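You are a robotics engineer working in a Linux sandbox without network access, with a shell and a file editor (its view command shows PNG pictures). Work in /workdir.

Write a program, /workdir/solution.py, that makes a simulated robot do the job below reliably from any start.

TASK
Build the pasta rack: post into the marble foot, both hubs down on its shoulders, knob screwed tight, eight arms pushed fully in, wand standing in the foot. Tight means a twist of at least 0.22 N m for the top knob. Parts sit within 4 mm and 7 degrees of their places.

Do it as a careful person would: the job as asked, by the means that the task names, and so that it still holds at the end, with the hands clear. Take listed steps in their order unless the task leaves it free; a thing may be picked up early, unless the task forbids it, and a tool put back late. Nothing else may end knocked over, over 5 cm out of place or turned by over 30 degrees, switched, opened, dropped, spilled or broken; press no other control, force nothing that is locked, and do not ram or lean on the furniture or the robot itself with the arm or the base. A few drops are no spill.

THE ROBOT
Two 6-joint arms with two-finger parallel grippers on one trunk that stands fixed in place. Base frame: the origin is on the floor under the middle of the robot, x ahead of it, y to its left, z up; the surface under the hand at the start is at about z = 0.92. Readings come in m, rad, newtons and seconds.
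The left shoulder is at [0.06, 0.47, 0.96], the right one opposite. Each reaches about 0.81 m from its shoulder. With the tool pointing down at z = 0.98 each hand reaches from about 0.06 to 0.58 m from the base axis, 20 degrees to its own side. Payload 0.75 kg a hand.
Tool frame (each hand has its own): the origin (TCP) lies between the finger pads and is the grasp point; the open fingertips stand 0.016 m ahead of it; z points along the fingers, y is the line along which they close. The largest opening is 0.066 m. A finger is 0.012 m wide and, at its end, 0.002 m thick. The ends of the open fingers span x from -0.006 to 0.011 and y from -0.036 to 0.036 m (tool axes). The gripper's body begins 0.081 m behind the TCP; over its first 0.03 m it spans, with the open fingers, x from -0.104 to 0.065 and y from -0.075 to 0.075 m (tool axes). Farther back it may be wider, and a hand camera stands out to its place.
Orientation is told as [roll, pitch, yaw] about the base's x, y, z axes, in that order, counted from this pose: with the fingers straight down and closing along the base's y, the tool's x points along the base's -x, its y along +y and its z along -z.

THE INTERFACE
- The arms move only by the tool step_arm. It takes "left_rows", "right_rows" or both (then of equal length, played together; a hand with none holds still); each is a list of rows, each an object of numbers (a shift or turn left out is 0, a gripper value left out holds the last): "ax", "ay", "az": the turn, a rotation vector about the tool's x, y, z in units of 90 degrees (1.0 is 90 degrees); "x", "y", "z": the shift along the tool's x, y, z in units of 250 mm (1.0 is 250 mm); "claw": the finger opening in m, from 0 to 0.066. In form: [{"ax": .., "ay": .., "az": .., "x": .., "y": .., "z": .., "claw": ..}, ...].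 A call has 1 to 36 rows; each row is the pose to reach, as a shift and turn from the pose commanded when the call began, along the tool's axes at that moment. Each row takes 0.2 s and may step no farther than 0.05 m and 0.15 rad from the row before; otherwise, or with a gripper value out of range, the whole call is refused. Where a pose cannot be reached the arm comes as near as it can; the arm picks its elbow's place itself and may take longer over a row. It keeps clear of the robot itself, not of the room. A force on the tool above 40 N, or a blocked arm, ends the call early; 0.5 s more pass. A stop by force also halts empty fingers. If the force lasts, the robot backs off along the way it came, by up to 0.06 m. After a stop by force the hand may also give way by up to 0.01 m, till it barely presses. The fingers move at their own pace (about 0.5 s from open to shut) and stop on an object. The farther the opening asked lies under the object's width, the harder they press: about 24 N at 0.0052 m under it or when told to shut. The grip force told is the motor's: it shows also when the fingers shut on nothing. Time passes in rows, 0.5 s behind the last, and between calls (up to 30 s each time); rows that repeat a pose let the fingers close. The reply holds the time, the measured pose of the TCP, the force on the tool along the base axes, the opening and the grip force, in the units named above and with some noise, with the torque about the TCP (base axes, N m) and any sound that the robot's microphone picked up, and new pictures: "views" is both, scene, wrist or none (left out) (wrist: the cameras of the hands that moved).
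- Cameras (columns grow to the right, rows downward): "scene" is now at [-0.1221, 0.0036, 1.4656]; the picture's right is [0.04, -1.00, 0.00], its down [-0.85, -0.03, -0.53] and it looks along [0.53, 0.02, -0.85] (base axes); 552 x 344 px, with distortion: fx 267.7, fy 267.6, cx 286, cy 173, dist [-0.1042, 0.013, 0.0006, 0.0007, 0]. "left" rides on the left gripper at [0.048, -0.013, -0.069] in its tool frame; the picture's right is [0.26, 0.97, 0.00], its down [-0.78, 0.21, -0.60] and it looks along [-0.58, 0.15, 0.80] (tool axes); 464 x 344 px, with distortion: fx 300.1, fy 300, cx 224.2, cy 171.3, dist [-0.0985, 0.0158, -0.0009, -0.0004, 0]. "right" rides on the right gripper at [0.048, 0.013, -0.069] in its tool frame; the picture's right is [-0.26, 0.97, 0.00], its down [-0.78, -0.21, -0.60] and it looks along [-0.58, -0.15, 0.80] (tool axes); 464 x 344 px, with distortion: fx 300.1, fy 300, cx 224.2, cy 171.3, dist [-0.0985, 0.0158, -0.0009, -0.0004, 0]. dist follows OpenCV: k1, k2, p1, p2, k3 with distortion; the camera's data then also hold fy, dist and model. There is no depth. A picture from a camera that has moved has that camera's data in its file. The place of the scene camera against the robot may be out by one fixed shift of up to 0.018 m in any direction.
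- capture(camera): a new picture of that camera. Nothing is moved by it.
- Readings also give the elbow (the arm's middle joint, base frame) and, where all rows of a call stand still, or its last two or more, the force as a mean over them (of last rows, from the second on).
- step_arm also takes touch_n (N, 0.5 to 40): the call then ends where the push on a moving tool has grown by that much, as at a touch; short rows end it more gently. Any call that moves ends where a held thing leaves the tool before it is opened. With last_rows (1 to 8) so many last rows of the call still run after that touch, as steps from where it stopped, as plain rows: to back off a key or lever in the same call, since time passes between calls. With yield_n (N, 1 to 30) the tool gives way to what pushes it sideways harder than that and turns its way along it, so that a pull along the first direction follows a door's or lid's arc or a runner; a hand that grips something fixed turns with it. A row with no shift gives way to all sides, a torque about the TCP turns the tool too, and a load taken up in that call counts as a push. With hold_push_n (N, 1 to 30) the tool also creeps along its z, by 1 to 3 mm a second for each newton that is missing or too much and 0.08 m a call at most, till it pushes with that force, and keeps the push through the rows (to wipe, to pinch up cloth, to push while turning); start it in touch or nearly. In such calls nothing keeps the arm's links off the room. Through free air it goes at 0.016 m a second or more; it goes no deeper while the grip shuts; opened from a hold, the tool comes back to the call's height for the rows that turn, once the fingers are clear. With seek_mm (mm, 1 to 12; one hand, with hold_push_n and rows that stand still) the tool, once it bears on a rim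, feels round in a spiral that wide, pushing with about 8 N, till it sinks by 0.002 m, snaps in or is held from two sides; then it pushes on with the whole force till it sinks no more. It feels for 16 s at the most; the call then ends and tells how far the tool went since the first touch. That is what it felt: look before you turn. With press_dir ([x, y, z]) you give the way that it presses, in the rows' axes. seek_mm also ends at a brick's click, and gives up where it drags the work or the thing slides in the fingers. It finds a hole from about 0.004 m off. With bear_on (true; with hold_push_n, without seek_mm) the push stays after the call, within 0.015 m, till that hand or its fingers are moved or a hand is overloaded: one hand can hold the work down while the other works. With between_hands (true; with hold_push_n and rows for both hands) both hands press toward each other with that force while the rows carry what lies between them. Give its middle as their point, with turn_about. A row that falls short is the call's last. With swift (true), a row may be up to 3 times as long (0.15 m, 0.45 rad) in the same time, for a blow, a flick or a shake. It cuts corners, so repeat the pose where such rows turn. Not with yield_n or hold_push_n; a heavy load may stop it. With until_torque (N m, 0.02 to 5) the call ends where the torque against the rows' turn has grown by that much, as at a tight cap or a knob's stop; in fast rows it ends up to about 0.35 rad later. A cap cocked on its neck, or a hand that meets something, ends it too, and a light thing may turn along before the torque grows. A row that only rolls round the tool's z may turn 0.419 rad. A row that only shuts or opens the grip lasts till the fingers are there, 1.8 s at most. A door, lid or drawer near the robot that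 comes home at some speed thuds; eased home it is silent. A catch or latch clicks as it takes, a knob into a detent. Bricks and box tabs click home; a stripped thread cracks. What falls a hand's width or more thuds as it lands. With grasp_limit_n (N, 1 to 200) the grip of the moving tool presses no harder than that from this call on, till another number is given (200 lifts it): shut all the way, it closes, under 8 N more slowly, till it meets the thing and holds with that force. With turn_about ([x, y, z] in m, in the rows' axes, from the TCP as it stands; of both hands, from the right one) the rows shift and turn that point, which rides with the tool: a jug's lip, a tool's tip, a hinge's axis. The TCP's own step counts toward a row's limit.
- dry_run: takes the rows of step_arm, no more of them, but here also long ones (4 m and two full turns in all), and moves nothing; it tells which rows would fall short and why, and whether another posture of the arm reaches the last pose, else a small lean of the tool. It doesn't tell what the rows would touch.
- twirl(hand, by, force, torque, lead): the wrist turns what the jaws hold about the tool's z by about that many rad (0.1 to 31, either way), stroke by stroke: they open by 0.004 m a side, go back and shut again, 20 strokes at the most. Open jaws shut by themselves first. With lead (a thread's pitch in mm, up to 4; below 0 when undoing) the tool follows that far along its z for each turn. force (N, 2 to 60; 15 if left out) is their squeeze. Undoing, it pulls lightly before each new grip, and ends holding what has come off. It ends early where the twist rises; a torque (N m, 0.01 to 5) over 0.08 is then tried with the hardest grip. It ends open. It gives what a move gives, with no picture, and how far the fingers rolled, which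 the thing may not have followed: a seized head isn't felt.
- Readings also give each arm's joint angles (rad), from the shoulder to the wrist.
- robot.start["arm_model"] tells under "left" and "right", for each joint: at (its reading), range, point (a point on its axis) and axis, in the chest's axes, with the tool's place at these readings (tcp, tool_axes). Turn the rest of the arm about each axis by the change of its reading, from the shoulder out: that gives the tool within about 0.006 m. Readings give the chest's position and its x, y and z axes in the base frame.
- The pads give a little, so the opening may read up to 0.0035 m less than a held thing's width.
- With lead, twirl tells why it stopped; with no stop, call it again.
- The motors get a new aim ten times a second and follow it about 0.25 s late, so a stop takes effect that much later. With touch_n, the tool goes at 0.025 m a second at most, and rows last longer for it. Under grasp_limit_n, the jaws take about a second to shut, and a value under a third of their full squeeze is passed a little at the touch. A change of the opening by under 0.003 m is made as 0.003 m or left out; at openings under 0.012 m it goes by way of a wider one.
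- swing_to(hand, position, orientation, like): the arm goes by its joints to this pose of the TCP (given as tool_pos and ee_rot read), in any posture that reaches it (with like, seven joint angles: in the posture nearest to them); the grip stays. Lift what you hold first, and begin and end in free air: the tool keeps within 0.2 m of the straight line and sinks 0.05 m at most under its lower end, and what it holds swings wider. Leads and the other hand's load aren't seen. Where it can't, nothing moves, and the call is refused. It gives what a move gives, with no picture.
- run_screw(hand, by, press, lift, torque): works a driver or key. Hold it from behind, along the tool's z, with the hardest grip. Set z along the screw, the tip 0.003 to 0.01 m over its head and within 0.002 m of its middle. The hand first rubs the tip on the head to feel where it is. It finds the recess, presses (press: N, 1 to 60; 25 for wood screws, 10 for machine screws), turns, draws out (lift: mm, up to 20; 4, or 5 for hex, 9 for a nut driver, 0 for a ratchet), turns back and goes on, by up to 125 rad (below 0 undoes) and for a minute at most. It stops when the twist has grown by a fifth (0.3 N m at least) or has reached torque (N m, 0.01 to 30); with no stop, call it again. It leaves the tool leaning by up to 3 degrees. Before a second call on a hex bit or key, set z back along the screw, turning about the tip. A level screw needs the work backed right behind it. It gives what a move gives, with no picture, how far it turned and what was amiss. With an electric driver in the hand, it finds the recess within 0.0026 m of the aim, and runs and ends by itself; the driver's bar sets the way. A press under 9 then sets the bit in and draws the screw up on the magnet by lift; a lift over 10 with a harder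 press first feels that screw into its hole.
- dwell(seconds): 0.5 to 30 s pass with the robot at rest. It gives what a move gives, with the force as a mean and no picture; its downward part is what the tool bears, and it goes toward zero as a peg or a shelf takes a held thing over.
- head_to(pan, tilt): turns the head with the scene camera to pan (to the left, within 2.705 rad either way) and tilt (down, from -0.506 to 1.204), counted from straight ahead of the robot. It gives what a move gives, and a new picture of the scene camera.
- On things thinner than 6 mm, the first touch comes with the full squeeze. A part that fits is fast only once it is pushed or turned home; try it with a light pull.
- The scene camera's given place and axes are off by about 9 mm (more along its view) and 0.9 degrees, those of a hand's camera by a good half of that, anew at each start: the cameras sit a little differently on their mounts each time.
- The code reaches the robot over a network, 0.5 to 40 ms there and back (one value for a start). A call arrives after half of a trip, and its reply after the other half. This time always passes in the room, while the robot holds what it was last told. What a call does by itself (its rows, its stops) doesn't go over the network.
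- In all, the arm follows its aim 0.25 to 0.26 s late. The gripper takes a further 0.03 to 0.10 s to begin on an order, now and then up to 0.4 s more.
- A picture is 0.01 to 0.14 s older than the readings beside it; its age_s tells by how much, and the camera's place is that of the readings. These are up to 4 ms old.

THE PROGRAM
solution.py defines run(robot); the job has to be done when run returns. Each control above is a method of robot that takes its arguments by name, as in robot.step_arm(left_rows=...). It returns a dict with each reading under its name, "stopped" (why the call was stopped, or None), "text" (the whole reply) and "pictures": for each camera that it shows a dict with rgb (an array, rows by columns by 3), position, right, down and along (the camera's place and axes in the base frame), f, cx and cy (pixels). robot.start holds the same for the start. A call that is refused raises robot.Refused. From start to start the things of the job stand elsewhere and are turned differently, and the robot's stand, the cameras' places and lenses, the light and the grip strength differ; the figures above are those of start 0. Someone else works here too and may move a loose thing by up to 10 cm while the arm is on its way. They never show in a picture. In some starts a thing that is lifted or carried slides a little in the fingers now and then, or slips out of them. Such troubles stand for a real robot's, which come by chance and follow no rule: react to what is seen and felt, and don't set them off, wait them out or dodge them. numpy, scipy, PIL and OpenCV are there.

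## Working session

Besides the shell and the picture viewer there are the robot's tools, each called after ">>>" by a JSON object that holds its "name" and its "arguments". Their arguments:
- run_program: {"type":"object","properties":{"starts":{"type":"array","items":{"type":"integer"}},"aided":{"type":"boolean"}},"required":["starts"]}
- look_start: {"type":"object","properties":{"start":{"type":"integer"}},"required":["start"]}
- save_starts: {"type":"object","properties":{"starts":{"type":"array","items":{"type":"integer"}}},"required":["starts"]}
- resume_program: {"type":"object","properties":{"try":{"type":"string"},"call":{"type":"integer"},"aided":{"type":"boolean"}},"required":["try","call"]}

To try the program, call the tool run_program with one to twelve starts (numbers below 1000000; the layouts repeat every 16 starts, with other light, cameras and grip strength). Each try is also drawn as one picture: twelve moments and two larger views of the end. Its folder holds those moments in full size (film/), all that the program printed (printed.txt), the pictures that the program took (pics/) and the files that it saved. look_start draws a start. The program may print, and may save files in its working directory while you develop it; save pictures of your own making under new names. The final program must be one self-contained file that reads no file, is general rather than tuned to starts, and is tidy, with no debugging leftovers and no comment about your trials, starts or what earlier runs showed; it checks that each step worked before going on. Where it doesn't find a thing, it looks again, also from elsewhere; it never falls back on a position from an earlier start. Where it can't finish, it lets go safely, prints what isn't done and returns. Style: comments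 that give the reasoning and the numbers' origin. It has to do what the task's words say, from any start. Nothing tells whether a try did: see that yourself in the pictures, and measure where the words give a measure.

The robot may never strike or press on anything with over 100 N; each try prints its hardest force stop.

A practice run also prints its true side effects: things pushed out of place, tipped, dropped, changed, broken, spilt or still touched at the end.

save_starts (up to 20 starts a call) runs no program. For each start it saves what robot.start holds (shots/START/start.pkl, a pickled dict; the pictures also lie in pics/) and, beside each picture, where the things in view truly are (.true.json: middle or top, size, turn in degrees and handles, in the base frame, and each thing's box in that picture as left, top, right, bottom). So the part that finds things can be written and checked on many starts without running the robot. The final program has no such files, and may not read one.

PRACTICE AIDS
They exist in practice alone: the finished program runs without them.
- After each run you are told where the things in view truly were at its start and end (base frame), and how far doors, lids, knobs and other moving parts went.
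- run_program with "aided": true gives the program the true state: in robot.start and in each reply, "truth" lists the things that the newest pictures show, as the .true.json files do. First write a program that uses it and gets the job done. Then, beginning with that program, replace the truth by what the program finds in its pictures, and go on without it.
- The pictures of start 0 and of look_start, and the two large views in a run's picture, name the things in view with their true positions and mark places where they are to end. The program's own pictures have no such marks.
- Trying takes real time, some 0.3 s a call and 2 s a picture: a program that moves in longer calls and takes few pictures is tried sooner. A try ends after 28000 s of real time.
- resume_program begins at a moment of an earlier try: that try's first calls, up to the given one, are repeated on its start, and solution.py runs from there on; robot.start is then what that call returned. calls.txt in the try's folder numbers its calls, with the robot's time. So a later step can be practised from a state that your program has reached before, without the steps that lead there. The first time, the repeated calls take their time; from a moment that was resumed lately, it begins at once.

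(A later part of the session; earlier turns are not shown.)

```bash
cd /workdir && cat src/d_space.py src/e_motion.py src/h_parts.py
```

```text
# ---------------------------------------------------------------------------------------------
# Free space. Everything is a set of boxes, and ways are planned in joint space.
# ---------------------------------------------------------------------------------------------

class Stuck(Exception):
    """A step didn't work; the caller may look again and try anew."""


FAR = 0.04      # gaps are only worked out up to this
# Besides the worktop and the robot's own stand: the kitchen's things stand behind the parts, a
# row of low ones first, then jugs and machines. Their zones are kept free as a whole.
WORKTOP = Shape().box((200, -1200, 0), (1500, 1200, 920))
ROOM = Shape().box((-400, -700, 0), (200, 700, 890)).box((-400, -130, 0), (0, 130, 1700))
ROOM.box((690, -900, 0), (1500, 900, 1400)).box((540, -900, 0), (700, -230, 1090))
BACK_ROW = Shape().box((550, -230, 0), (700, 900, 990))
PLINTH = Shape().box((-170, -90, -80), (90, 90, 45))


def boxes_of(shape, T):
    return T[..., None, :, :] @ shape.boxes, shape.halves


def joined(sets):
    return np.concatenate([s[0] for s in sets], -3), np.concatenate([s[1] for s in sets])


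def gaps_between(moving, others):
    """For each of n placings of a set of boxes, its least gap to the other boxes.

    The gap is the widest separation along the 15 axes that can part two boxes."""
    (A, half_a), (B, half_b) = moving, others
    B = np.broadcast_to(B, (len(A),) + B.shape[-3:])
    reach_a, reach_b = (np.einsum('nkij,kj->nki', abs(T[..., :3, :3]), h) for T, h in ((A, half_a), (B, half_b)))
    apart = abs(A[:, :, None, :3, 3] - B[:, None, :, :3, 3]) - reach_a[:, :, None] - reach_b[:, None]
    n, i, j = np.nonzero((apart < FAR).all(-1))
    D = inverse(A[n, i]) @ B[n, j]
    own, their = np.broadcast_to(np.eye(3), (len(n), 3, 3)), np.swapaxes(D[:, :3, :3], 1, 2)
    axes = unit(np.concatenate([own, their, np.cross(own[:, :, None], their[:, None]).reshape(-1, 9, 3)], 1))
    gap = (abs(axes @ D[:, :3, 3:]) - abs(axes) @ half_a[i, :, None]
           - abs(axes @ D[:, :3, :3]) @ half_b[j, :, None])[..., 0]
    least = np.full(len(A), FAR)
    np.minimum.at(least, n, np.where(norm(axes) > 0.5, gap, -1.0).max(1))
    return least


def hand_boxes(tool, width):
    """The gripper's body and its fingers, as two sets."""
    return boxes_of(GRIPPER, tool), boxes_of(fingers_shape(width), tool)


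def arm_boxes(arm, q, width):
    frames = arm.frames(q)
    return joined([boxes_of(UPPER_ARM, frames[1]), boxes_of(FOREARM, frames[2]), *hand_boxes(frames[-1], width)])


class Space:
    """What one arm may bump into, with the fingers this wide and these (shape, pose) loads."""

    def __init__(self, arm, obstacles, width, loads=(), touched=()):
        self.arm, self.width, self.loads = arm, width, loads
        self.obstacles = joined(obstacles)
        self.touched = joined(touched) if touched else None     # these only fingers and load may touch
        self.plinth = boxes_of(PLINTH, arm.shoulder)

    def gaps(self, q, fine=1):
        """The least gap at each posture; that of fingers and load counts fine times."""
        frames = self.arm.frames(np.atleast_2d(q))
        body, fingers = hand_boxes(frames[-1], self.width)
        upper, fore = boxes_of(UPPER_ARM, frames[1]), boxes_of(FOREARM, frames[2])
        loads = [boxes_of(shape, frames[-1] @ T) for shape, T in self.loads]
        hand = joined([body, fingers] + loads)
        gaps = [gaps_between(joined([upper, fore, body]), self.obstacles),
                gaps_between(joined([fingers] + loads), self.obstacles) * fine,
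                gaps_between(hand, self.plinth), gaps_between(hand, upper)]
        if loads:
            gaps.append(gaps_between(joined(loads), fore))
        if self.touched:
            gaps.append(gaps_between(joined([upper, fore, body]), self.touched))
        return np.min(gaps, 0)

    def route(self, start, goal, margin, random):
        """Joint angles to go by, from start to goal (RRT-connect, then shortcuts), or None."""
        ends = np.array([start, goal])
        at_ends = np.minimum(self.gaps(ends) - 1.5 * MM, margin)

        def free(a, b):
            q = np.linspace(a, b, int(abs(b - a) @ SWEEP / 0.012) + 2)
            # Near its ends a way may be as tight as they are.
            from_ends = abs(q[:, None] - ends) @ SWEEP
            needed = np.minimum(margin, (at_ends + 0.1 * np.maximum(from_ends - 0.03, 0)).min(1))
            return all((self.gaps(q[part]) >= needed[part]).all()
                       for part in (slice(2, None, 5), np.arange(len(q)) % 5 != 2) if len(q[part]))

        if free(start, goal):
            return [start, goal]
        trees = [([start], [None]), ([goal], [None])]
        for attempt in range(900):
            (nodes, parents), (others, _) = trees[attempt % 2], trees[1 - attempt % 2]
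            wish = np.clip(start + random.random() * (goal - start) + random.normal(size=6) * ROAM, LOWEST, HIGHEST)
            near = int((abs(nodes - wish) @ SWEEP).argmin())
            new = nodes[near] + (wish - nodes[near]) * min(1, random.uniform(0.05, 0.4) / (abs(wish - nodes[near]) @ SWEEP))
            if not free(nodes[near], new):
                continue
            nodes.append(new)
            parents.append(near)
            meet = int((abs(others - new) @ SWEEP).argmin())
            if free(new, others[meet]):
                way = []
                for (nodes, parents), k in zip(trees, (len(nodes) - 1, meet)[::1 - 2 * (attempt % 2)]):
                    way.reverse()
                    while k is not None:
                        way.append(nodes[k])
                        k = parents[k]
                return self.shortened(way, free)
        return None

    @staticmethod
    def shortened(way, free):
        short, k = [way[0]], 0
        while k < len(way) - 1:
            k = next(j for j in range(len(way) - 1, k, -1) if j == k + 1 or free(way[k], way[j]))
            short.append(way[k])
        for _ in range(3):
            for k in range(1, len(short) - 1):
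                nearer = short[k] + 0.35 * ((short[k - 1] + short[k + 1]) / 2 - short[k])
                if free(short[k - 1], nearer) and free(nearer, short[k + 1]):
                    short[k] = nearer
        return short


SWEEP = np.array([0.6, 0.6, 0.45, 0.2, 0.22, 0.12])     # m that the hand sweeps per rad of each joint
ROAM = np.array([0.4, 0.5, 0.5, 0.8, 0.8, 0.8])
# ---------------------------------------------------------------------------------------------
# Moving. A joint stands still while its aim moves within a band of friction, and trails the aim
# by that band's edge. So every aim is set ahead by the edge, and the edges are learnt as it goes.
# ---------------------------------------------------------------------------------------------

class Motion:
    BAND = np.array([0.002, 0.013, 0.007, 0.002, 0.004, 0.002])     # half its width, in rad
    STILL = 0.00015 / SWEEP

    def __init__(self, robot, arms):
        self.robot, self.arms = robot, arms
        self.reply = None
        self.edges = {arm: np.zeros((2, 6)) for arm in arms}        # learnt, going up and down
        self.ways = {arm: np.zeros(6) for arm in arms}
        self.take(robot.start)

    def take(self, reply):
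        self.reply = reply
        for arm in self.arms:
            arm.read(reply)

    def lag(self, arm, q, ways):
        """Reading minus aim for joints that have last moved these ways (1, -1 or 0: not known)."""
        _, _, fore, rolled, _, tool = links(arm.side, q)
        out = [float(f[:3, 3] @ turn('z', arm.side * q[0])[:3, 0]) for f in (fore, rolled, tool)]
        sag = np.array([0, 0.02 * out[0] + 0.02 * out[1] + 0.012 * out[2], 0.0065, 0, 0, 0])
        up, down = self.edges[arm]
        return sag - ways * self.BAND + (up + down) / 2 + ways * (up - down) / 2

    def told_pose(self, arm, q):
        return arm.shoulder @ links(arm.side, q)[-1]

    def sync(self, arm):
        """Make the aim known again: swing_to is the one call that takes it outright."""
        aim = np.clip(arm.q - self.lag(arm, arm.q, np.zeros(6)), LOWEST, HIGHEST)
        T = self.told_pose(arm, aim)
        angles = Rotation.from_matrix(T[:3, :3] @ FINGERS_DOWN).as_euler('xyz')
        try:
            self.take(self.robot.swing_to(hand=arm.name, position=T[:3, 3].tolist(), orientation=angles.tolist(),
                                          like=np.insert(aim, 2, 0.0).tolist()))
        except self.robot.Refused:
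            aim = arm.q.copy()      # which is where a stop leaves it
        arm.aim, self.ways[arm] = aim, np.zeros(6)

    def play(self, arm, aims, **options):
        """Send joint aims as rows, split to stay under 0.05 m and 0.15 rad a row and 36 a call."""
        rows = [arm.aim]
        for aim in aims:
            step = twist_between(self.told_pose(arm, rows[-1]), self.told_pose(arm, aim))
            count = int(max(norm(step[:3]) / 0.04, norm(step[3:]) / 0.125, abs(aim - rows[-1]).max() / 0.16)) + 1
            rows += list(np.linspace(rows[-1], aim, count + 1)[1:])
        views = options.pop('views', 'none')
        for first in range(1, len(rows), 36):
            batch = np.array(rows[first:first + 36])
            steps = twist_between(self.told_pose(arm, arm.aim), self.told_pose(arm, batch))
            steps /= [0.25] * 3 + [np.pi / 2] * 3
            sent = [dict(zip(('x', 'y', 'z', 'ax', 'ay', 'az'), step.tolist()), claw=arm.claw) for step in steps]
            self.take(self.robot.step_arm(**{arm.name + '_rows': sent}, **options,
                                          views=views if first + 36 >= len(rows) else 'none'))
            arm.aim = batch[-1]
            short = any(key.startswith(arm.name + ' hand') for key in self.reply)
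            if self.reply['stopped'] or short or abs(arm.q - arm.aim).max() > 0.3:
                arm.aim, self.ways[arm] = None, np.zeros(6)
                raise Stuck(f'the {arm.name} arm was stopped: {self.reply["stopped"] or "out of reach"}')

    def follow(self, arm, path, hold=0, learn=0.6, **options):
        """Lead the joints through these readings, one row each, then hold still for some rows."""
        if arm.aim is None:
            self.sync(arm)
        at, aim, ways, aims = arm.q, arm.aim, self.ways[arm], []
        for q in path:
            moves = abs(q - at) > self.STILL
            ways = np.where(moves, np.sign(q - at), ways)
            aim, at = np.where(moves, q - self.lag(arm, q, ways), aim), np.where(moves, q, at)
            aims.append(aim)
        moved, travel = at != arm.q, norm(at - arm.q)
        self.play(arm, aims + [aim] * hold, **options)
        self.ways[arm] = ways
        surprise = np.where(moved, arm.q - aim - self.lag(arm, arm.q, ways), 0) * learn
        # After a long way the sag has changed, which moves both edges; else only the one in use.
        shared = min(travel / 0.5, 0.7)
        self.edges[arm] += surprise * np.array([np.where(ways > 0, 1, shared), np.where(ways < 0, 1, shared)])
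        self.edges[arm] = np.clip(self.edges[arm], -0.025, 0.025)

    def travel(self, arm, way, **options):
        """Go along a planned way, with a halt at each corner so that it isn't cut."""
        path = []
        for a, b in zip(way, way[1:]):
            tools = self.told_pose(arm, np.linspace(a, b, 9))
            steps = twist_between(tools[:-1], tools[1:])
            count = int(8 * max(norm(steps[:, :3]).max() / 0.036, norm(steps[:, 3:]).max() / 0.115)) + 2
            path += [a + (b - a) * t for t in np.r_[0.3, 1:count, count - 0.3, count, count] / count]
        self.follow(arm, path, **options)

    def line(self, arm, goal, step):
        """Readings along the straight way to a true pose, in steps (m) of at most this length."""
        start = arm.pose()
        whole = twist_between(start, goal)
        count = int(max(norm(whole[:3]), 0.2 * norm(whole[3:])) / step) + 1
        path = [arm.q]
        for T in twisted(start, np.arange(1, count + 1)[:, None] / count * whole):
            path.append(arm.solve_near(T, path[-1]))
        if np.isnan(path).any():
            raise Stuck(f'the {arm.name} arm cannot go straight to its goal')
        return path[1:]

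    def glide(self, arm, goal, step=0.012, **options):
        self.follow(arm, self.line(arm, goal, step), **options)

    def miss(self, arm, goal, point=(0, 0, 0)):
        """How far a point that rides with the tool is from its goal; 1 degree counts as 1.5 mm."""
        tool = arm.pose()
        return max(norm(carry(tool, point) - carry(goal, point)), norm(twist_between(tool, goal)[3:]) * 1.5 * MM / DEG)

    def settle(self, arm, goal, within=0.4 * MM, point=(0, 0, 0), tries=5):
        for _ in range(tries):
            if self.miss(arm, goal, point) < within:
                break
            self.glide(arm, goal, hold=1)

    def fingers(self, arm, width, rows=3, **options):
        if arm.aim is None:
            self.sync(arm)
        arm.claw = float(np.clip(width, 0, WIDE_OPEN))
        self.play(arm, [arm.aim] * rows, **options)
# ---------------------------------------------------------------------------------------------
# The parts: how each lies, how it can be gripped, which of its poses look alike, where it belongs.
# ---------------------------------------------------------------------------------------------

# Tool poses in the part's frame, what each costs, the part's width there, the opening to come with,
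# and by how much the fingers then feel on till something stops them.
Grips = namedtuple('Grips', 'poses costs width opening press', defaults=[0.0])
# A part goes in along its seat's -z, its mouth first. Gates: how far above the seat it meets a hole.
Seat = namedtuple('Seat', 'parent local gates mouth')
FLIP = turn('x', np.pi)


def grips(width, opening, choices):
    """Choices: (a point between the pads in mm, how far that is ahead of the TCP, the fingers'
    direction, the line of closing, the cost). Each is taken with the hand either way round."""
    poses = [pose(np.array(point) * MM - ahead * MM * unit(along), axes_along(along, way * np.cross(closing, along)))
             for point, ahead, along, closing, _ in choices for way in (1, -1)]
    return Grips(np.array(poses), np.repeat([choice[-1] for choice in choices], 2), width * MM, opening * MM)


def by_the_tips(grips_, press):
    """The same grips with the middle of the fingertips, which is 4.5 mm off the tool's axis, on their points."""
    return grips_._replace(poses=grips_.poses @ pose((-4.5 * MM, 0, 0)), press=press * MM)


def slanted(degrees):
    """A direction in the x-z plane that is this far from straight down."""
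    return np.array([np.sin(degrees * DEG), 0, -np.cos(degrees * DEG)])


class Part(Thing):
    def __init__(self, belief, name, shape, stuff, tilts, alike=spins(1), grips_=(), middle=0):
        """Tilts: the angles (degrees) from upright at which it can lie, the usual one first."""
        super().__init__(belief, name, shape)
        self.stuff, self.alike, self.grips, self.middle = stuff, alike, grips_, middle * MM * UP
        lying = [turn('y', tilt * DEG) @ pose(-self.middle) for tilt in tilts]
        self.restings = [shifted(T, (TABLE - shape.corners(T)[..., 2].min()) * UP) for T in lying]
        self.home = False       # whether it was seen to be fully in its seat

    def centre(self):
        return carry(self.pose(), self.middle)

    def lies_as_usual(self):
        """Whether it is on the bare table, on its usual side."""
        return self.known and self.parent is None and (abs(self.pose() - self.restings[0])[2, 2:] < (0.1, 6 * MM)).all()

    def offset(self):
        """Its pose against its seat, as a twist."""
        return twist_between(self.seat.local, self.local())

    def lay(self, T, knocks, askew=0):
        """Note that it lies at T, where it can only shift and turn level. Askew: by how many mm it
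        may be propped up on something."""
        level, size = pose(self.middle, T[:3, :3].T), max(self.shape.halves.max(), 0.02)
        play = spread((1, 1, 0.002), (0.002, 0.002, 0.06 / size))
        propped = spread((0, 0, askew), (0.04 * askew / size, 0.04 * askew / size, 0))
        self.put(None, T, norm(np.c_[play * knocks, propped, spread(0.15, 0.1)]), play, level)
        self.home, self.askew = False, askew > 0

    def lodge(self, seat, height, doubt):
        """Note that it is in a seat, this far short of home. It can rock about the hole's rim."""
        rim = pose(seat.mouth + min(seat.gates[-1], TENON * MM) * UP)
        self.put(seat.parent, seat.local @ pose(height * UP), spread((0.4, 0.4, doubt / MM), 1.5 + 0.25 * doubt / MM),
                 spread((0.1, 0.1, 0.1), (0.5, 0.5, 0.5)), rim)
        self.seat, self.home = seat, False

    def clasp(self, arm, local):
        """Note that it is held. The pads centre and square it; it can still slide along them and swing between them."""
        self.put(arm, local, spread((0.7, 0.2, 0.7), (0.5, 1.2, 0.5)), spread((1, 0.1, 1), (0.25, 2, 0.25)), inverse(local))
        self.home = False

    def drop(self):
        """Note that it has fallen out of a hand; it is first looked for right below."""
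        self.lay(shifted(self.restings[0], self.centre() * [1, 1, 0]), 1)
        self.sought = True


def make_post(belief):
    # It balances 140 mm above the tenon's end.
    choices = [((-2, 0, z), 4, slanted(a), (0, 1, 0), abs(z - 130) / 150) for z in (105, 130, 155) for a in range(45, 136, 15)]
    return Part(belief, 'post', post_shape(), 'pale', [90], spins(4), [grips(26, 44, choices)], 164)


def make_hub(belief, stuff, hole, keep_off):
    """Lying flat, it can only be taken across its sides, with 1 mm to spare for each finger. But the
    post's top is too far away for fingers that point down, so it goes on held by its rim, keep_off
    mm clear of its middle."""
    sides = [((x, 0, 4), 3, slanted(a), (0, 1, 0), 1 + a / 150) for x in (-14, 0) for a in (0, 15, 30, 45)]
    rims = [(-(keep_off + more) * turn('z', a * DEG)[:3, 0], 16, turn('z', a * DEG)[:3, 0], UP, abs(a) / 300)
            for a, more in ((0, 0), (20, 3), (-20, 3), (45, 6))]
    return Part(belief, stuff + ' hub', hub_shape(hole), stuff, [0, 90], np.concatenate([spins(4), spins(4) @ FLIP]),
                [grips(HUB, 66, sides), grips(HUB_TOP, 42, rims)])


def make_knob(belief):
    """The post's top is mostly only reached with fingers 65 degrees or more from straight down, at which
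    the hand would hit the table. So it is first stood on the foot, which takes 45 degrees."""
    choices = [((0, 0, 27), 4, slanted(a), (0, 1, 0), max(45 - a, 0) / 40) for a in (0, 15, 30, 45, 58, 66, 74, 81, 90)]
    choices += [((0, 0, 25), 8, slanted(a), (0, 1, 0), 0.5) for a in (135, 160, 180)]      # if it stands on its head
    return Part(belief, 'knob', knob_shape(), 'dark', [0, 73, 126, 180], spins(24), [grips(32, 50, choices)], 19)


# A stick on the bare table leaves no room for such grips. The fingertips stop 2 mm short of its
# middle and then go on till they bear on the table.
FINGERTIPS = by_the_tips(grips(10, 22, [((0, 0, z), 18, slanted(a), (0, 1, 0), abs(z) / 150 + abs(90 - a) / 100)
                                        for z in (-50, -25, 0, 25, 45) for a in (50, 70, 90, 110, 130)]), 10)


def make_rod(belief, name):
    choices = [((0, 0, z), 5, slanted(a), (0, 1, 0), 0) for z in (-52, -18, 0, 18, 52) for a in (30, 45, 60, 75, 90)]
    return Part(belief, name, rod_shape(), 'pale', [90], np.concatenate([spins(16), spins(16) @ FLIP]),
                [grips(10, 22, choices), FINGERTIPS])


# For setting a seated rod straight, from any side; the farther out, the less an error turns it.
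# The steps are small, for the other rods leave only narrow ways to one that points away from the robot.
PINCHES = grips(10, 28, [((0, 0, z), ahead, slanted(a), (0, 1, 0), (55 - z) / 80 + abs(90 - a) / 200 + ahead / 25)
                         for z in (5, 30, 55) for ahead in (5, 10) for a in range(20, 151, 10)])


def make_wand(belief):
    choices = [((0, 0, z), 5, slanted(a), (0, 1, 0), 0) for z in (-45, -10, 8, 26) for a in range(45, 136, 15)]
    return Part(belief, 'wand', wand_shape(), 'red', [90], spins(16), [grips(10, 22, choices), FINGERTIPS])


class Kit:
    """All the parts. The task's "arms" are called rods here, to tell them from the robot's."""

    def __init__(self, belief):
        self.foot = Part(belief, 'foot', foot_shape(), 'marble', [0])
        self.rest = Part(belief, 'rest', rest_shape(), None, [0])
        self.post, self.knob, self.wand = make_post(belief), make_knob(belief), make_wand(belief)
        self.pale, self.dark = make_hub(belief, 'pale', 21, 17), make_hub(belief, 'dark', 14.2, 14)
        self.rods = [make_rod(belief, f'rod {k + 1}') for k in range(8)]
        self.parts = [self.foot, self.post, self.rest, self.wand, *self.rods, self.pale, self.dark, self.knob]
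        # Nine notches, 33 mm apart; the wand lies in the last, by its shaft.
        self.notches = pose([(0, 33 * (4 - k) * MM, 20.7 * MM) for k in range(9)]) @ turn('y', np.pi / 2)
        for part, notch in zip(self.rods + [self.wand], self.notches):
            part.put(self.rest, notch @ pose(-8 * MM * UP * (part is self.wand)), spread((0.3, 0.4, 1.5), 0.3), spread((0.2, 0.3, 1), 0.2))

        def at(x, y, z):
            return pose(np.array([x, y, z]) * MM)
        under_hub, sunk = -HUB_TOP / 2 * MM * UP, 28
        self.seats = {
            self.post: Seat(self.foot, at(0, 0, FOOT_TOP - TENON), [TENON * MM], np.zeros(3)),
            self.pale: Seat(self.post, at(0, 0, SHOULDERS[0] + HUB_TOP / 2),
                            [(z - SHOULDERS[0]) * MM for z in (STUD_TIP, POST_TOP, SHOULDERS[1])], under_hub),
            self.dark: Seat(self.post, at(0, 0, SHOULDERS[1] + HUB_TOP / 2) @ turn('z', 45 * DEG),
                            [(z - SHOULDERS[1]) * MM for z in (STUD_TIP, POST_TOP)], under_hub),
            self.knob: Seat(self.post, at(0, 0, SHOULDERS[1] + HUB_TOP + THREAD), [7 * MM], np.zeros(3)),
            self.wand: Seat(self.foot, at(*WAND_HOLE, FOOT_TOP - sunk + WAND / 2), [sunk * MM], -WAND / 2 * MM * UP)}
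        self.holes = [Seat(hub, T @ at((HUB + ROD) / 2 - 19.3, 0, 0) @ turn('y', np.pi / 2), [19.3 * MM], -ROD / 2 * MM * UP)
                      for hub in (self.pale, self.dark) for T in spins(4)]

    def perches(self, part):
        """Where a part can be gripped from lower down than on the table: (on what, its poses there)."""
        if part is self.knob and self.foot.known:
            return self.foot, self.foot.pose() @ spins(24) @ pose((0.055, 0, FOOT_TOP * MM))
        if part in self.rods + [self.wand] and self.rest.known:
            return self.rest, self.rest.pose() @ np.concatenate([self.notches, self.notches @ FLIP]) @ pose(-8 * MM * UP * (part is self.wand))
        return None, np.zeros((0, 4, 4))
```

```bash
cd /workdir && sed -n 1,250p src/i_hands.py
```

```text
# ---------------------------------------------------------------------------------------------
# Handling: going places, watching, picking up, handing over and putting in.
# ---------------------------------------------------------------------------------------------

Choice = namedtuple('Choice', 'score arm grips grip tool q placed', defaults=[None])
HOME = np.array([-0.1, -0.6, 1.75, 0.0, 1.7, 0.0])      # folded over the arm's own side of the table
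BACK = pose((0, 0, -0.05))      # from where the fingers go in, and to where they draw back
LIFT = 0.065 * UP
HAND_OVER_COST, PUT_DOWN_COST = 0.7, 2.0      # against scores of 1 (barely) to 3 (with ease)


class Lost(Stuck):
    def __init__(self, thing):
        super().__init__(f'the {thing.name} is not where it was')
        self.thing = thing


class Hands:
    def __init__(self, robot):
        self.robot, self.random, self.belief = robot, np.random.default_rng(0), Belief()
        self.arms = [Arm(self.belief, 'left'), Arm(self.belief, 'right')]
        self.motion = Motion(robot, self.arms)
        self.kit = Kit(self.belief)
        self.things = self.kit.parts
        self.eyes = Eyes(robot, self.belief, self.arms, self.things, self.random)
        self.headroom = 0.09        # kept free over the whole table, for what isn't known of it
        self.kept_free = []         # boxes that one arm is about to pass through while the other watches
        self.whim = 0.0             # chance in the choice of grips, so that a new try isn't the same

    def other(self, arm):
        return self.arms[arm is self.arms[0]]

    def held(self, arm):
        return [thing for thing in self.things if thing.parent is arm]

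    # ----- going places -----

    def space(self, arm, width=None, loads=None, touched=(), without=(), alone=False, high=False):
        """What is in an arm's way. Alone: as if the other arm had made room; high: with headroom."""
        mate = self.other(arm)
        obstacles = [boxes_of(WORKTOP, pose(high * self.headroom * UP)), boxes_of(ROOM, np.eye(4)), *self.kept_free]
        if not any(thing.pose()[0, 3] > 0.5 and thing.parent is None for thing in touched):
            obstacles.append(boxes_of(BACK_ROW, np.eye(4)))
        obstacles += [boxes_of(thing.shape, thing.pose()) for thing in self.things
                      if thing.known and thing not in (*touched, *without) and thing.parent not in (arm, alone and mate)]
        obstacles.append(boxes_of(PLINTH, mate.shoulder) if alone else arm_boxes(mate, mate.q, mate.width))
        if loads is None:
            loads = [(thing.shape, thing.local()) for thing in self.held(arm)]
        return Space(arm, obstacles, arm.width if width is None else width, loads,
                     [boxes_of(thing.shape, thing.pose()) for thing in touched])

    def make_room(self, arm, postures, width=None, loads=None):
        """Send the other arm home if it is near any of these postures."""
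        near, free = (self.space(arm, width, loads, alone=alone) for alone in (False, True))
        mate = self.other(arm)
        near.obstacles = arm_boxes(mate, mate.q, mate.width)
        if (near.gaps(postures) < np.clip(free.gaps(postures), 0.025, 0.03)).any():
            self.go(mate, HOME, shoo=False)

    def go(self, arm, q, width=None, shoo=True):
        """Go to a posture by a free way; the fingers take their new width on it."""
        self.back_off(arm, 0.5 * MM)
        widest = max(arm.width, width or 0)
        ends = np.array([arm.q, q])
        high = (self.space(arm, widest, high=True).gaps(ends) >= np.minimum(self.space(arm, widest).gaps(ends), 3 * MM)).all()
        for margin in (0.022, 0.012, 0.006):
            way = self.space(arm, widest, high=high and margin > 0.02).route(arm.q, q, margin, self.random)
            if way:
                arm.claw = width or arm.claw
                return self.motion.travel(arm, way)
            if shoo:
                self.go(self.other(arm), HOME, shoo=False)
        raise Stuck(f'no free way for the {arm.name} arm')

    def back_off(self, arm, room):
        """If the hand has less room than this, go 50 mm the straight way that frees it best."""
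        space, tool = self.space(arm), arm.pose()
        if space.gaps(arm.q)[0] < room:
            ways = np.vstack([-tool[:3, 2], UP, unit(self.random.normal(size=(40, 3)))])
            q = arm.solve_near(shifted(tool, ways[:, None] * np.linspace(0.01, 0.05, 5)[:, None]), arm.q)
            reached = np.isfinite(q).all((1, 2))
            if reached.any():
                gaps = space.gaps(q[reached].reshape(-1, 6)).reshape(-1, 5)
                merit = np.minimum(gaps, 5 * MM).sum(1) + 0.3 * gaps[:, -1] - 0.02 * ways[reached] @ tool[:3, 2]
                self.motion.follow(arm, q[reached][merit.argmax()], learn=0)

    def rate(self, arm, stations, fine=3):
        """Score tool poses. Each station is (its n tool poses, the space there); the arm has to go
        through all in one posture. Gives the indices that work, their first postures and scores."""
        q = arm.solve(stations[0][0]).reshape(-1, 6)
        index = np.arange(len(q)) // 2
        first, ease = q, arm.ease(q)
        passed = []
        for tools, _ in stations:
            keep = ease > 0.02
            index, first, passed = index[keep], first[keep], [p[keep] for p in passed]
            q = arm.solve_near(tools[index], q[keep])
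            ease, passed = np.minimum(ease[keep], arm.ease(q)), passed + [q]
        gap = np.where(ease > 0.02, FAR, -1.0)
        for q, (_, space) in zip(passed, stations):
            if (gap > 0).any():
                gap[gap > 0] = np.minimum(gap[gap > 0], space.gaps(q[gap > 0], fine))
        keep = gap > 3 * MM
        score = np.sqrt(np.minimum(gap[keep] / 0.02, 1)) * 1.5 + np.sqrt(np.minimum(ease[keep] / 0.35, 1)) * 1.5
        score += self.whim * self.random.normal(size=len(score))
        return index[keep], first[keep], score - 0.15 * abs(first[keep] - arm.q) @ SWEEP

    def choices(self, arm, grips_, tools, stations):
        """The best choice for each grip, of tool poses (likenesses x grips)."""
        tools = tools.reshape(-1, 4, 4)
        index, q, score = self.rate(arm, stations(tools))
        grip = index % len(grips_.poses)
        best = {}
        for k in np.argsort(score):
            best[grip[k]] = Choice(score[k] - grips_.costs[grip[k]], arm, grips_, grip[k], tools[index[k]], q[k])
        return best

    def picks(self, part, level=True):
        """The best choice of each arm for each grip. Pads that don't come level tilt what lies on something."""
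        picks = []
        for arm, grips_ in product(self.arms, part.grips):
            tools = part.pose() @ part.alike[:, None] @ grips_.poses
            tools[(abs(tools[..., 2, 1]) > 0.1) & level, :3, 3] = np.nan
            space = self.space(arm, grips_.opening, (), touched=[part], alone=True)
            picks += self.choices(arm, grips_, tools, lambda T: [
                (T @ BACK @ BACK, space), (T @ BACK, space), (T @ pose((0, 0, -0.02)), space), (T, space),
                (shifted(T, LIFT), space)]).values()
        return picks

    def seat_choices(self, arm, part, seat, grips_):
        goal = seat.parent.pose() @ seat.local
        out = goal[:3, 2] * (seat.gates[0] + 0.02)
        space = self.space(arm, grips_.opening, (), without=[part], alone=True)
        choices = self.choices(arm, grips_, goal @ part.alike[:, None] @ grips_.poses, lambda T: [
            (shifted(T, out), space), (shifted(T, out / 2), space), (T, space), (T @ BACK, space)])
        # The nearer the grip is to the end that goes in, the less a small turn in the fingers matters.
        return {k: choice._replace(score=choice.score - 6 * norm(carry(inverse(choice.tool) @ goal, seat.mouth)))
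                for k, choice in choices.items()}

    # ----- watching -----

    def watch(self, arm, thing, other, point, enough, anew=False):
        """Look with a free hand from the most telling sides, till the thing's place against the
        other is known well enough at this point, or can't be known better. Gives those that were seen.
        Anew: not from where the hand has just looked."""
        things, seen, latest = [thing, other], set(), []
        for count in range(5):
            rows = self.eyes.doubt_between(thing, other, point)
            if latest == things and self.eyes.doubt(rows) < enough:
                break
            if arm.claw < WIDE_OPEN and self.space(arm, WIDE_OPEN).gaps(arm.q)[0] > 3 * MM:
                self.motion.fingers(arm, WIDE_OPEN, 1)
            for distances in ((0.14, 0.26), (0.2, 0.42)):
                postures = self.viewpoints(arm, point, distances)
                postures = postures[abs(postures - arm.q) @ SWEEP > 0.12 * (anew or count > 0)]
                if len(postures) > 10:
                    break
            camera = self.eyes.camera(arm)
            left = np.array([self.eyes.doubt_after(camera, arm, q, things, rows) for q in postures])
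            if not len(left) or (latest == things and left.min() > 0.88 * self.eyes.doubt(rows)):
                break
            costs = np.log(np.maximum(left, 0.7 * enough)) + 0.25 * abs(postures - arm.q) @ SWEEP
            self.go_to_look(arm, postures[costs.argmin()])
            latest = self.eyes.look(arm, things, 9 if count and latest != things else 3)
            seen.update(latest)
        return seen

    def face(self, eye, point, sights):
        """Turn a hand's camera on a point, along one of these directions as far as may be. Gives whether it can."""
        postures = self.viewpoints(eye, point, (0.2, 0.32))
        if len(postures):
            along = ((eye.pose(postures) @ eye.lens())[:, :3, 2] @ np.transpose(sights)).max(1)
            self.go_to_look(eye, postures[(along + 0.08 * self.random.normal(size=len(postures))).argmax()])
        return len(postures) > 0

    def go_to_look(self, eye, q):
        """Empty fingers open wide, out of their camera's way; a hand that holds something isn't disturbed."""
        self.go(eye, q, None if self.held(eye) else WIDE_OPEN, shoo=not self.held(self.other(eye)))

    def examine(self, part):
        """Look at a held part from across the pads, till it shows how it lies between them."""
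        eye, tool = self.other(part.parent), part.parent.pose()
        for _ in range(4):
            if self.face(eye, tool[:3, 3], [tool[:3, 1], -tool[:3, 1]]) and self.eyes.look(eye, [part], 9):
                return

    def survey(self, eye, part):
        """Look from both sides at a part that was found from above. That tells how high it lies,
        and whether it is the part at all: the edge of a board may pass for a rod in one view."""
        def shows(side):
            if not self.face(eye, part.centre(), [unit(side * across - UP)]):
                return False
            view = self.eyes.capture(eye)
            return self.eyes.measure(view, part, 3) and Plan(view).contrast(part, part.pose()) > 0.15
        across = turn('z', heading(part.pose()[:3, 2]))[:3, 1]
        return all(shows(side) or shows(side) for side in (1, -1))

    def viewpoints(self, arm, point, distances, count=100):
        """Free postures whose camera has the point in the clear part of its picture."""
        n = 3000
        out = unit(self.random.normal(size=(n, 3)) + 0.5 * UP)
        cameras = pose(point + self.random.uniform(*distances, (n, 1)) * out, axes_along(-out, self.random.normal(size=(n, 3))))
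        q = arm.solve(cameras @ turn('x', -self.random.uniform(0.05, 0.3, n)) @ inverse(arm.lens())).reshape(-1, 6)
        q = q[arm.ease(q) > 0]
        q = q[np.argsort(abs(q - arm.q) @ SWEEP * self.random.uniform(0, 1, len(q)))][:8 * count]
        return q[self.space(arm, WIDE_OPEN, high=True).gaps(q) > 0.018][:count] if len(q) else q

    def glance(self, suspect=None):
        """Ask the head's camera whether something has been moved. An arm may hide a part from it, so
        only a part that shows better elsewhere counts. Nothing else is learnt from so far away."""
        def quality(members):
            fits = [eyes.match(view, member, 1)[0] for member in members]
            return np.mean([fit.quality for fit in fits if fit] or [1])
        eyes = self.eyes
        view = eyes.capture(eyes.head)
        for part in filter(Part.lies_as_usual, self.things):
            # The rest is known by its rods, and it takes three of them to tell it from stray ones.
            load = [other for other in self.things if other.parent is part]
            members = [part] if part.stuff else load * (len(load) > 2)
            here, before, take_back = quality(members), part.centre(), eyes.remember()
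            if (here < eyes.GOOD or part is suspect) and find(eyes, view, part):
                if 8 * MM < norm(part.centre() - before) < 0.15 and quality(members) > here + 0.05:
                    raise Stuck(f'the {part.name} has been moved')
                take_back()

    # ----- gripping -----

    def grasp(self, part, choice):
        """Shut the fingers that are round a part, and see by their width that they have it."""
        arm = choice.arm
        self.motion.fingers(arm, 0.0, 5)
        if abs(arm.width + 1.5 * MM - choice.grips.width) > 3 * MM:
            self.let_go(arm)
            raise Lost(part)
        if part is self.kit.post and part.parent is None:
            self.glance(part)       # the hand's camera sees only its long edges, and not where along them it is
        arm.held_width = arm.width
        part.clasp(arm, self.between_pads(part, choice))

    @staticmethod
    def between_pads(part, choice):
        """A part's pose in the tool's axes, once the pads have centred and squared it."""
        nominal = inverse(choice.tool) @ choice.placed
        slip = twist_between(np.eye(4), inverse(choice.arm.pose()) @ part.pose() @ inverse(nominal)) * [1, 0, 1, 0, 1, 0]
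        return twisted(np.eye(4), slip) @ nominal

    def close_in(self, part, choice):
        """From its stand-off, bring the open fingers round a part, as that is seen on the way.
        Gives the choice, moved to where the part was found to be."""
        arm, grip = choice.arm, inverse(choice.placed) @ choice.tool
```

```bash
cd /workdir && sed -n 251,480p src/i_hands.py
```

```text
        arm.claw = arm.opening = choice.grips.opening
        snug = choice.grips.opening - choice.grips.width < 4 * MM
        for attempt in range(4):
            # Just short of where the fingertips come level with the part.
            short = pose((0, 0, -self.clearance(part, grip, choice.grips)))
            self.motion.glide(arm, part.pose() @ grip @ short)
            if snug or attempt:
                self.sighted(arm, part)
            self.motion.settle(arm, part.pose() @ grip @ short, 0.4 * MM if snug else 1.2 * MM, tries=7)
            # In two halves, so that a fingertip that lands on the part doesn't press hard.
            goal = part.pose() @ grip
            if all(self.reaches(arm, T) for T in (goal @ pose(short[:3, 3] / 2), goal)):
                self.motion.settle(arm, goal, 1.2 * MM, tries=2)
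                if choice.grips.press:
                    self.motion.glide(arm, goal @ pose(choice.grips.press * UP), 0.003, hold=1, learn=0)
                return choice._replace(placed=part.pose(), tool=goal)
            self.motion.glide(arm, part.pose() @ grip @ short @ pose((0, 0, -0.005)), learn=0)
            part.loosen(2)
        raise Lost(part)

    def reaches(self, arm, goal):
        self.motion.glide(arm, goal, 0.005, hold=1, learn=0)
        return self.motion.miss(arm, goal) < 3.5 * MM

    @staticmethod
    def clearance(part, grip, grips_):
        backs = np.arange(0.01, 0.05, 0.002)
        fingers = hand_boxes(grip @ pose(-backs[:, None] * UP), grips_.width - 4 * MM)[1]
        return backs[min((gaps_between(fingers, boxes_of(part.shape, np.eye(4))) < 2 * MM).sum(), len(backs) - 1)]

    def sighted(self, arm, part):
        """See that a part is where the hand was sent, and that it lies still."""
        planned = part.pose() @ pose(part.middle)
        for _ in range(3):
            before = part.centre()
            if not self.eyes.look(arm, [part], 9):
                raise Lost(part)
            change = twist_between(planned, part.pose() @ pose(part.middle))
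            if norm(change[:3]) > 0.018 or norm(change[3:]) > 15 * DEG:
                raise Stuck(f'the {part.name} has moved')
            if norm(part.centre() - before) < 5 * MM:
                break

    def widest(self, arm, tool, like, opening):
        """The opening to wait with before a grip. Wide open fingers leave their camera the best view."""
        postures = np.array([like] + [self.posture(arm, tool @ T, like) for T in (BACK, pose((0, 0, -0.035)))])
        return WIDE_OPEN if self.space(arm, WIDE_OPEN).gaps(postures).min() > 0.005 else opening

    def approach(self, part, choice):
        """Bring the open hand before a part, and see from there where exactly that is."""
        arm = choice.arm
        self.make_room(arm, np.array([choice.q, self.posture(arm, choice.tool, choice.q)]), WIDE_OPEN)
        self.go(arm, choice.q, self.widest(arm, choice.tool, choice.q, choice.grips.opening))
        self.glance()
        self.motion.glide(arm, choice.tool @ BACK, 0.02)
        self.sighted(arm, part)

    def take(self, part, choice):
        """Grip a part where it is."""
        placed = part.pose()
        self.approach(part, choice)
        self.grasp(part, self.close_in(part, choice._replace(placed=placed)))

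    def pick(self, part, choice):
        self.take(part, choice)
        self.motion.glide(choice.arm, shifted(choice.arm.pose(), LIFT))
        self.check_held(choice.arm, part)

    def holds(self, arm):
        """Whether the fingers are still as far apart as the part kept them."""
        if arm.aim is None:
            self.motion.fingers(arm, arm.claw)      # a stop may have halted them
        return arm.width > arm.held_width - 3 * MM

    def check_held(self, arm, part):
        if not self.holds(arm):
            raise Stuck(f'the {part.name} has slipped out of the fingers')

    def offers(self, part, local, holding, wishes):
        """The ways in which the other hand gets past the one that holds the part at local with one
        of these grips: (the wish, the taker's pose in the giver's frame, its merit)."""
        offers = []
        giver = joined([boxes for T, width in ((np.eye(4), holding.width), (np.eye(4), holding.opening), (BACK, holding.opening))
                        for boxes in hand_boxes(T, width)])
        for wish in wishes:
            tools = local @ part.alike @ wish.grips.poses[wish.grip]
            gap = np.full(len(tools), FAR)
            for T, width in ((np.eye(4), wish.grips.width), (np.eye(4), wish.grips.opening), (BACK, wish.grips.opening)):
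                if (gap > 0).any():
                    gap[gap > 0] = np.minimum(gap[gap > 0], gaps_between(joined(hand_boxes(tools[gap > 0] @ T, width)), giver))
            offers += [(wish, T, wish.score + np.sqrt(min(g / 0.012, 1)) - 1) for T, g in zip(tools, gap) if g > 3 * MM]
        return offers

    def meeting(self, part, wishes):
        """Postures for both arms in which the other takes the part with one of the wished grips."""
        giver, taker, local = part.parent, self.other(part.parent), part.local()
        offers = self.offers(part, local, self.actual_grip(part), wishes)
        if not offers:
            return None
        n = 40000
        merit, relative = np.array([o[2] for o in offers]), np.array([o[1] for o in offers])
        odds = np.exp(3 * (merit - merit.max()))
        which = self.random.choice(len(offers), n, p=odds / odds.sum())
        # Over the table, so that what slips there doesn't fall off it.
        gives = pose(self.random.uniform((0.28, -0.25, 1.0), (0.45, 0.25, 1.2), (n, 3)), Rotation.random(n, self.random).as_matrix())
        takes = gives @ relative[which]
        keep = (gives[:, 1, 2] * giver.side > 0) & (takes[:, 1, 2] * taker.side > 0)
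        gives, takes, which = gives[keep], takes[keep], which[keep]
        keep = (giver.ease(giver.solve(gives)).max(1) > 0.15) & (taker.ease(taker.solve(takes)).max(1) > 0.15)
        gives, takes, which = gives[keep][:500], takes[keep][:500], which[keep][:500]
        giving, taking = self.space(giver, alone=True), self.space(taker, WIDE_OPEN, (), alone=True)
        first = self.rate(giver, [(gives, giving), (gives @ BACK, giving)], 0.5)
        second = self.rate(taker, [(takes @ BACK, taking), (takes, taking)], 0.5)
        i, j = np.nonzero(first[0][:, None] == second[0])
        scores = first[2][i] + second[2][j] + merit[which[first[0][i]]]
        for k in np.argsort(-scores)[:30]:
            index, q_give, q_take = first[0][i[k]], first[1][i[k]], second[1][j[k]]
            q_at = taker.solve_near(takes[index], q_take)
            frames = taker.frames(np.array([q_take, q_at]))
            links_ = joined([boxes_of(UPPER_ARM, frames[1]), boxes_of(FOREARM, frames[2])])
            if gaps_between(links_, arm_boxes(giver, q_give, giver.width)).min() > 0.03:
                return q_give, offers[which[index]][0]._replace(tool=takes[index], q=q_take, placed=gives[index] @ local)
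        return None

    def hand_over(self, part, q_give, choice):
        giver, taker = part.parent, choice.arm
        grip = inverse(choice.placed) @ choice.tool
        self.make_room(giver, q_give)
        self.go(giver, q_give)
        self.check_held(giver, part)
        part.loosen(1)
        self.eyes.look(giver, [part], 9)
        q = self.posture(taker, part.pose() @ grip @ BACK, choice.q)
        self.go(taker, q, self.widest(taker, part.pose() @ grip, q, choice.grips.opening), shoo=False)
        self.sighted(taker, part)
        self.grasp(part, self.close_in(part, choice))
        self.let_go(giver)
        self.check_held(taker, part)

    def posture(self, arm, tool, like):
        q = arm.solve_near(tool, like)
        if np.isnan(q).any():
            raise Stuck(f'out of the {arm.name} arm\'s reach')
        return q

    def let_go(self, arm):
        self.motion.fingers(arm, arm.opening)
        self.motion.glide(arm, arm.pose() @ BACK, 0.008)

    def actual_grip(self, part):
        arm = part.parent
        return Grips(inverse(part.local())[None], np.zeros(1), arm.width, arm.opening)

    def best_pick(self, part, places):
        """The pick that does best together with what follows it: seating, a hand-over or a new pick."""
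        def value(pick):
            return pick.score + max(c.score - PUT_DOWN_COST * (c.arm is not pick.arm or c.grips is not pick.grips or c.grip != pick.grip)
                                    for c in places)
        picks = self.picks(part) or self.picks(part, level=False)
        best = max(picks, key=value, default=None)
        worth = value(best) if best else -np.inf
        for pick in sorted(picks, key=lambda c: -c.score)[:12]:
            wishes = [c for c in places if c.arm is not pick.arm and pick.score + c.score - HAND_OVER_COST > worth][:20]
            for _, _, merit in self.offers(part, inverse(pick.grips.poses[pick.grip]), pick.grips, wishes):
                if pick.score + merit - HAND_OVER_COST > worth:
                    best, worth = pick, pick.score + merit - HAND_OVER_COST
        return best, worth

    def put_down(self, part, places=()):
        """Lay a part down; if it is still to go to one of these places, where it is best picked for that."""
        arm, local, n = part.parent, part.local(), 300
        spots = pose(self.random.uniform((0.3, -0.5, 0), (0.48, 0.5, 0), (n, 3))) @ turn('z', self.random.uniform(0, 2 * np.pi, n))
        options = []
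        # A perch is the best place. Where the fingers reach under a part, it has to drop the last 10 mm;
        # the worst is on its side, for there it may roll.
        ways = [(0.3, 0, *self.kit.perches(part)), (-0.7, 10 * MM, None, spots @ part.restings[0])]
        ways += [(-0.7 * (k > 0), 0, None, spots @ T) for k, T in enumerate(part.restings)]
        for worth, drop, support, lying in ways:
            others = [boxes_of(t.shape, t.pose()) for t in self.things if t.known and t not in (part, support)]
            lying = lying[gaps_between(boxes_of(part.shape, lying), joined(others)) > 0.015]
            lying = self.random.permutation((lying[:, None] @ part.alike).reshape(-1, 4, 4))[:1000]
            tools, space = shifted(lying @ inverse(local), drop * UP), self.space(arm, arm.opening, (), alone=True)
            index, q, score = self.rate(arm, [(shifted(tools, LIFT), space), (tools, space), (tools @ BACK, space)])
            for k in np.argsort(-score)[:40:8]:
                take_back = self.eyes.remember()
                part.lay(lying[index[k]], 1)
                options.append((score[k] + worth + (self.best_pick(part, places)[1] if places else 0), lying[index[k]], drop, q[k]))
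                take_back()
        if not options:
            raise Stuck(f'no place to put the {part.name} down')
        _, T, drop, q = max(options, key=lambda option: option[0])
        tool = shifted(T @ inverse(local), drop * UP)
        self.make_room(arm, np.array([q, self.posture(arm, tool, q)]))
        self.go(arm, q)
        self.check_held(arm, part)
        self.motion.glide(arm, shifted(tool, 8 * MM * UP), hold=1)
        self.motion.glide(arm, shifted(tool, -1.5 * MM * UP), 0.003, hold=1, learn=0)
        part.lay(T, 2)
        self.let_go(arm)

    def fetch(self, part, seat):
        """Get the part into a hand that can put it in its seat. Gives the choice for that."""
        places = sorted((c for arm, grips_ in product(self.arms, part.grips) if not grips_.press
                         for c in self.seat_choices(arm, part, seat, grips_).values()), key=lambda c: -c.score)
        if not places:
            raise Stuck(f'neither hand reaches the seat of the {part.name}')
        for changes in range(4):
            if part.parent not in self.arms:
                choice, _ = self.best_pick(part, places)
                if not choice:
                    raise Stuck(f'neither hand can take the {part.name}')
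                self.pick(part, choice)
            own = self.seat_choices(part.parent, part, seat, self.actual_grip(part)).get(0)
            least = own.score + HAND_OVER_COST + 0.3 + changes if own else -np.inf
            meeting = self.meeting(part, [c for c in places if c.arm is not part.parent and c.score > least][:30])
            if meeting:
                self.hand_over(part, *meeting)
            elif own:
                return own
            else:
                self.put_down(part, places)
        raise Stuck(f'no grip to put the {part.name} in with')
```

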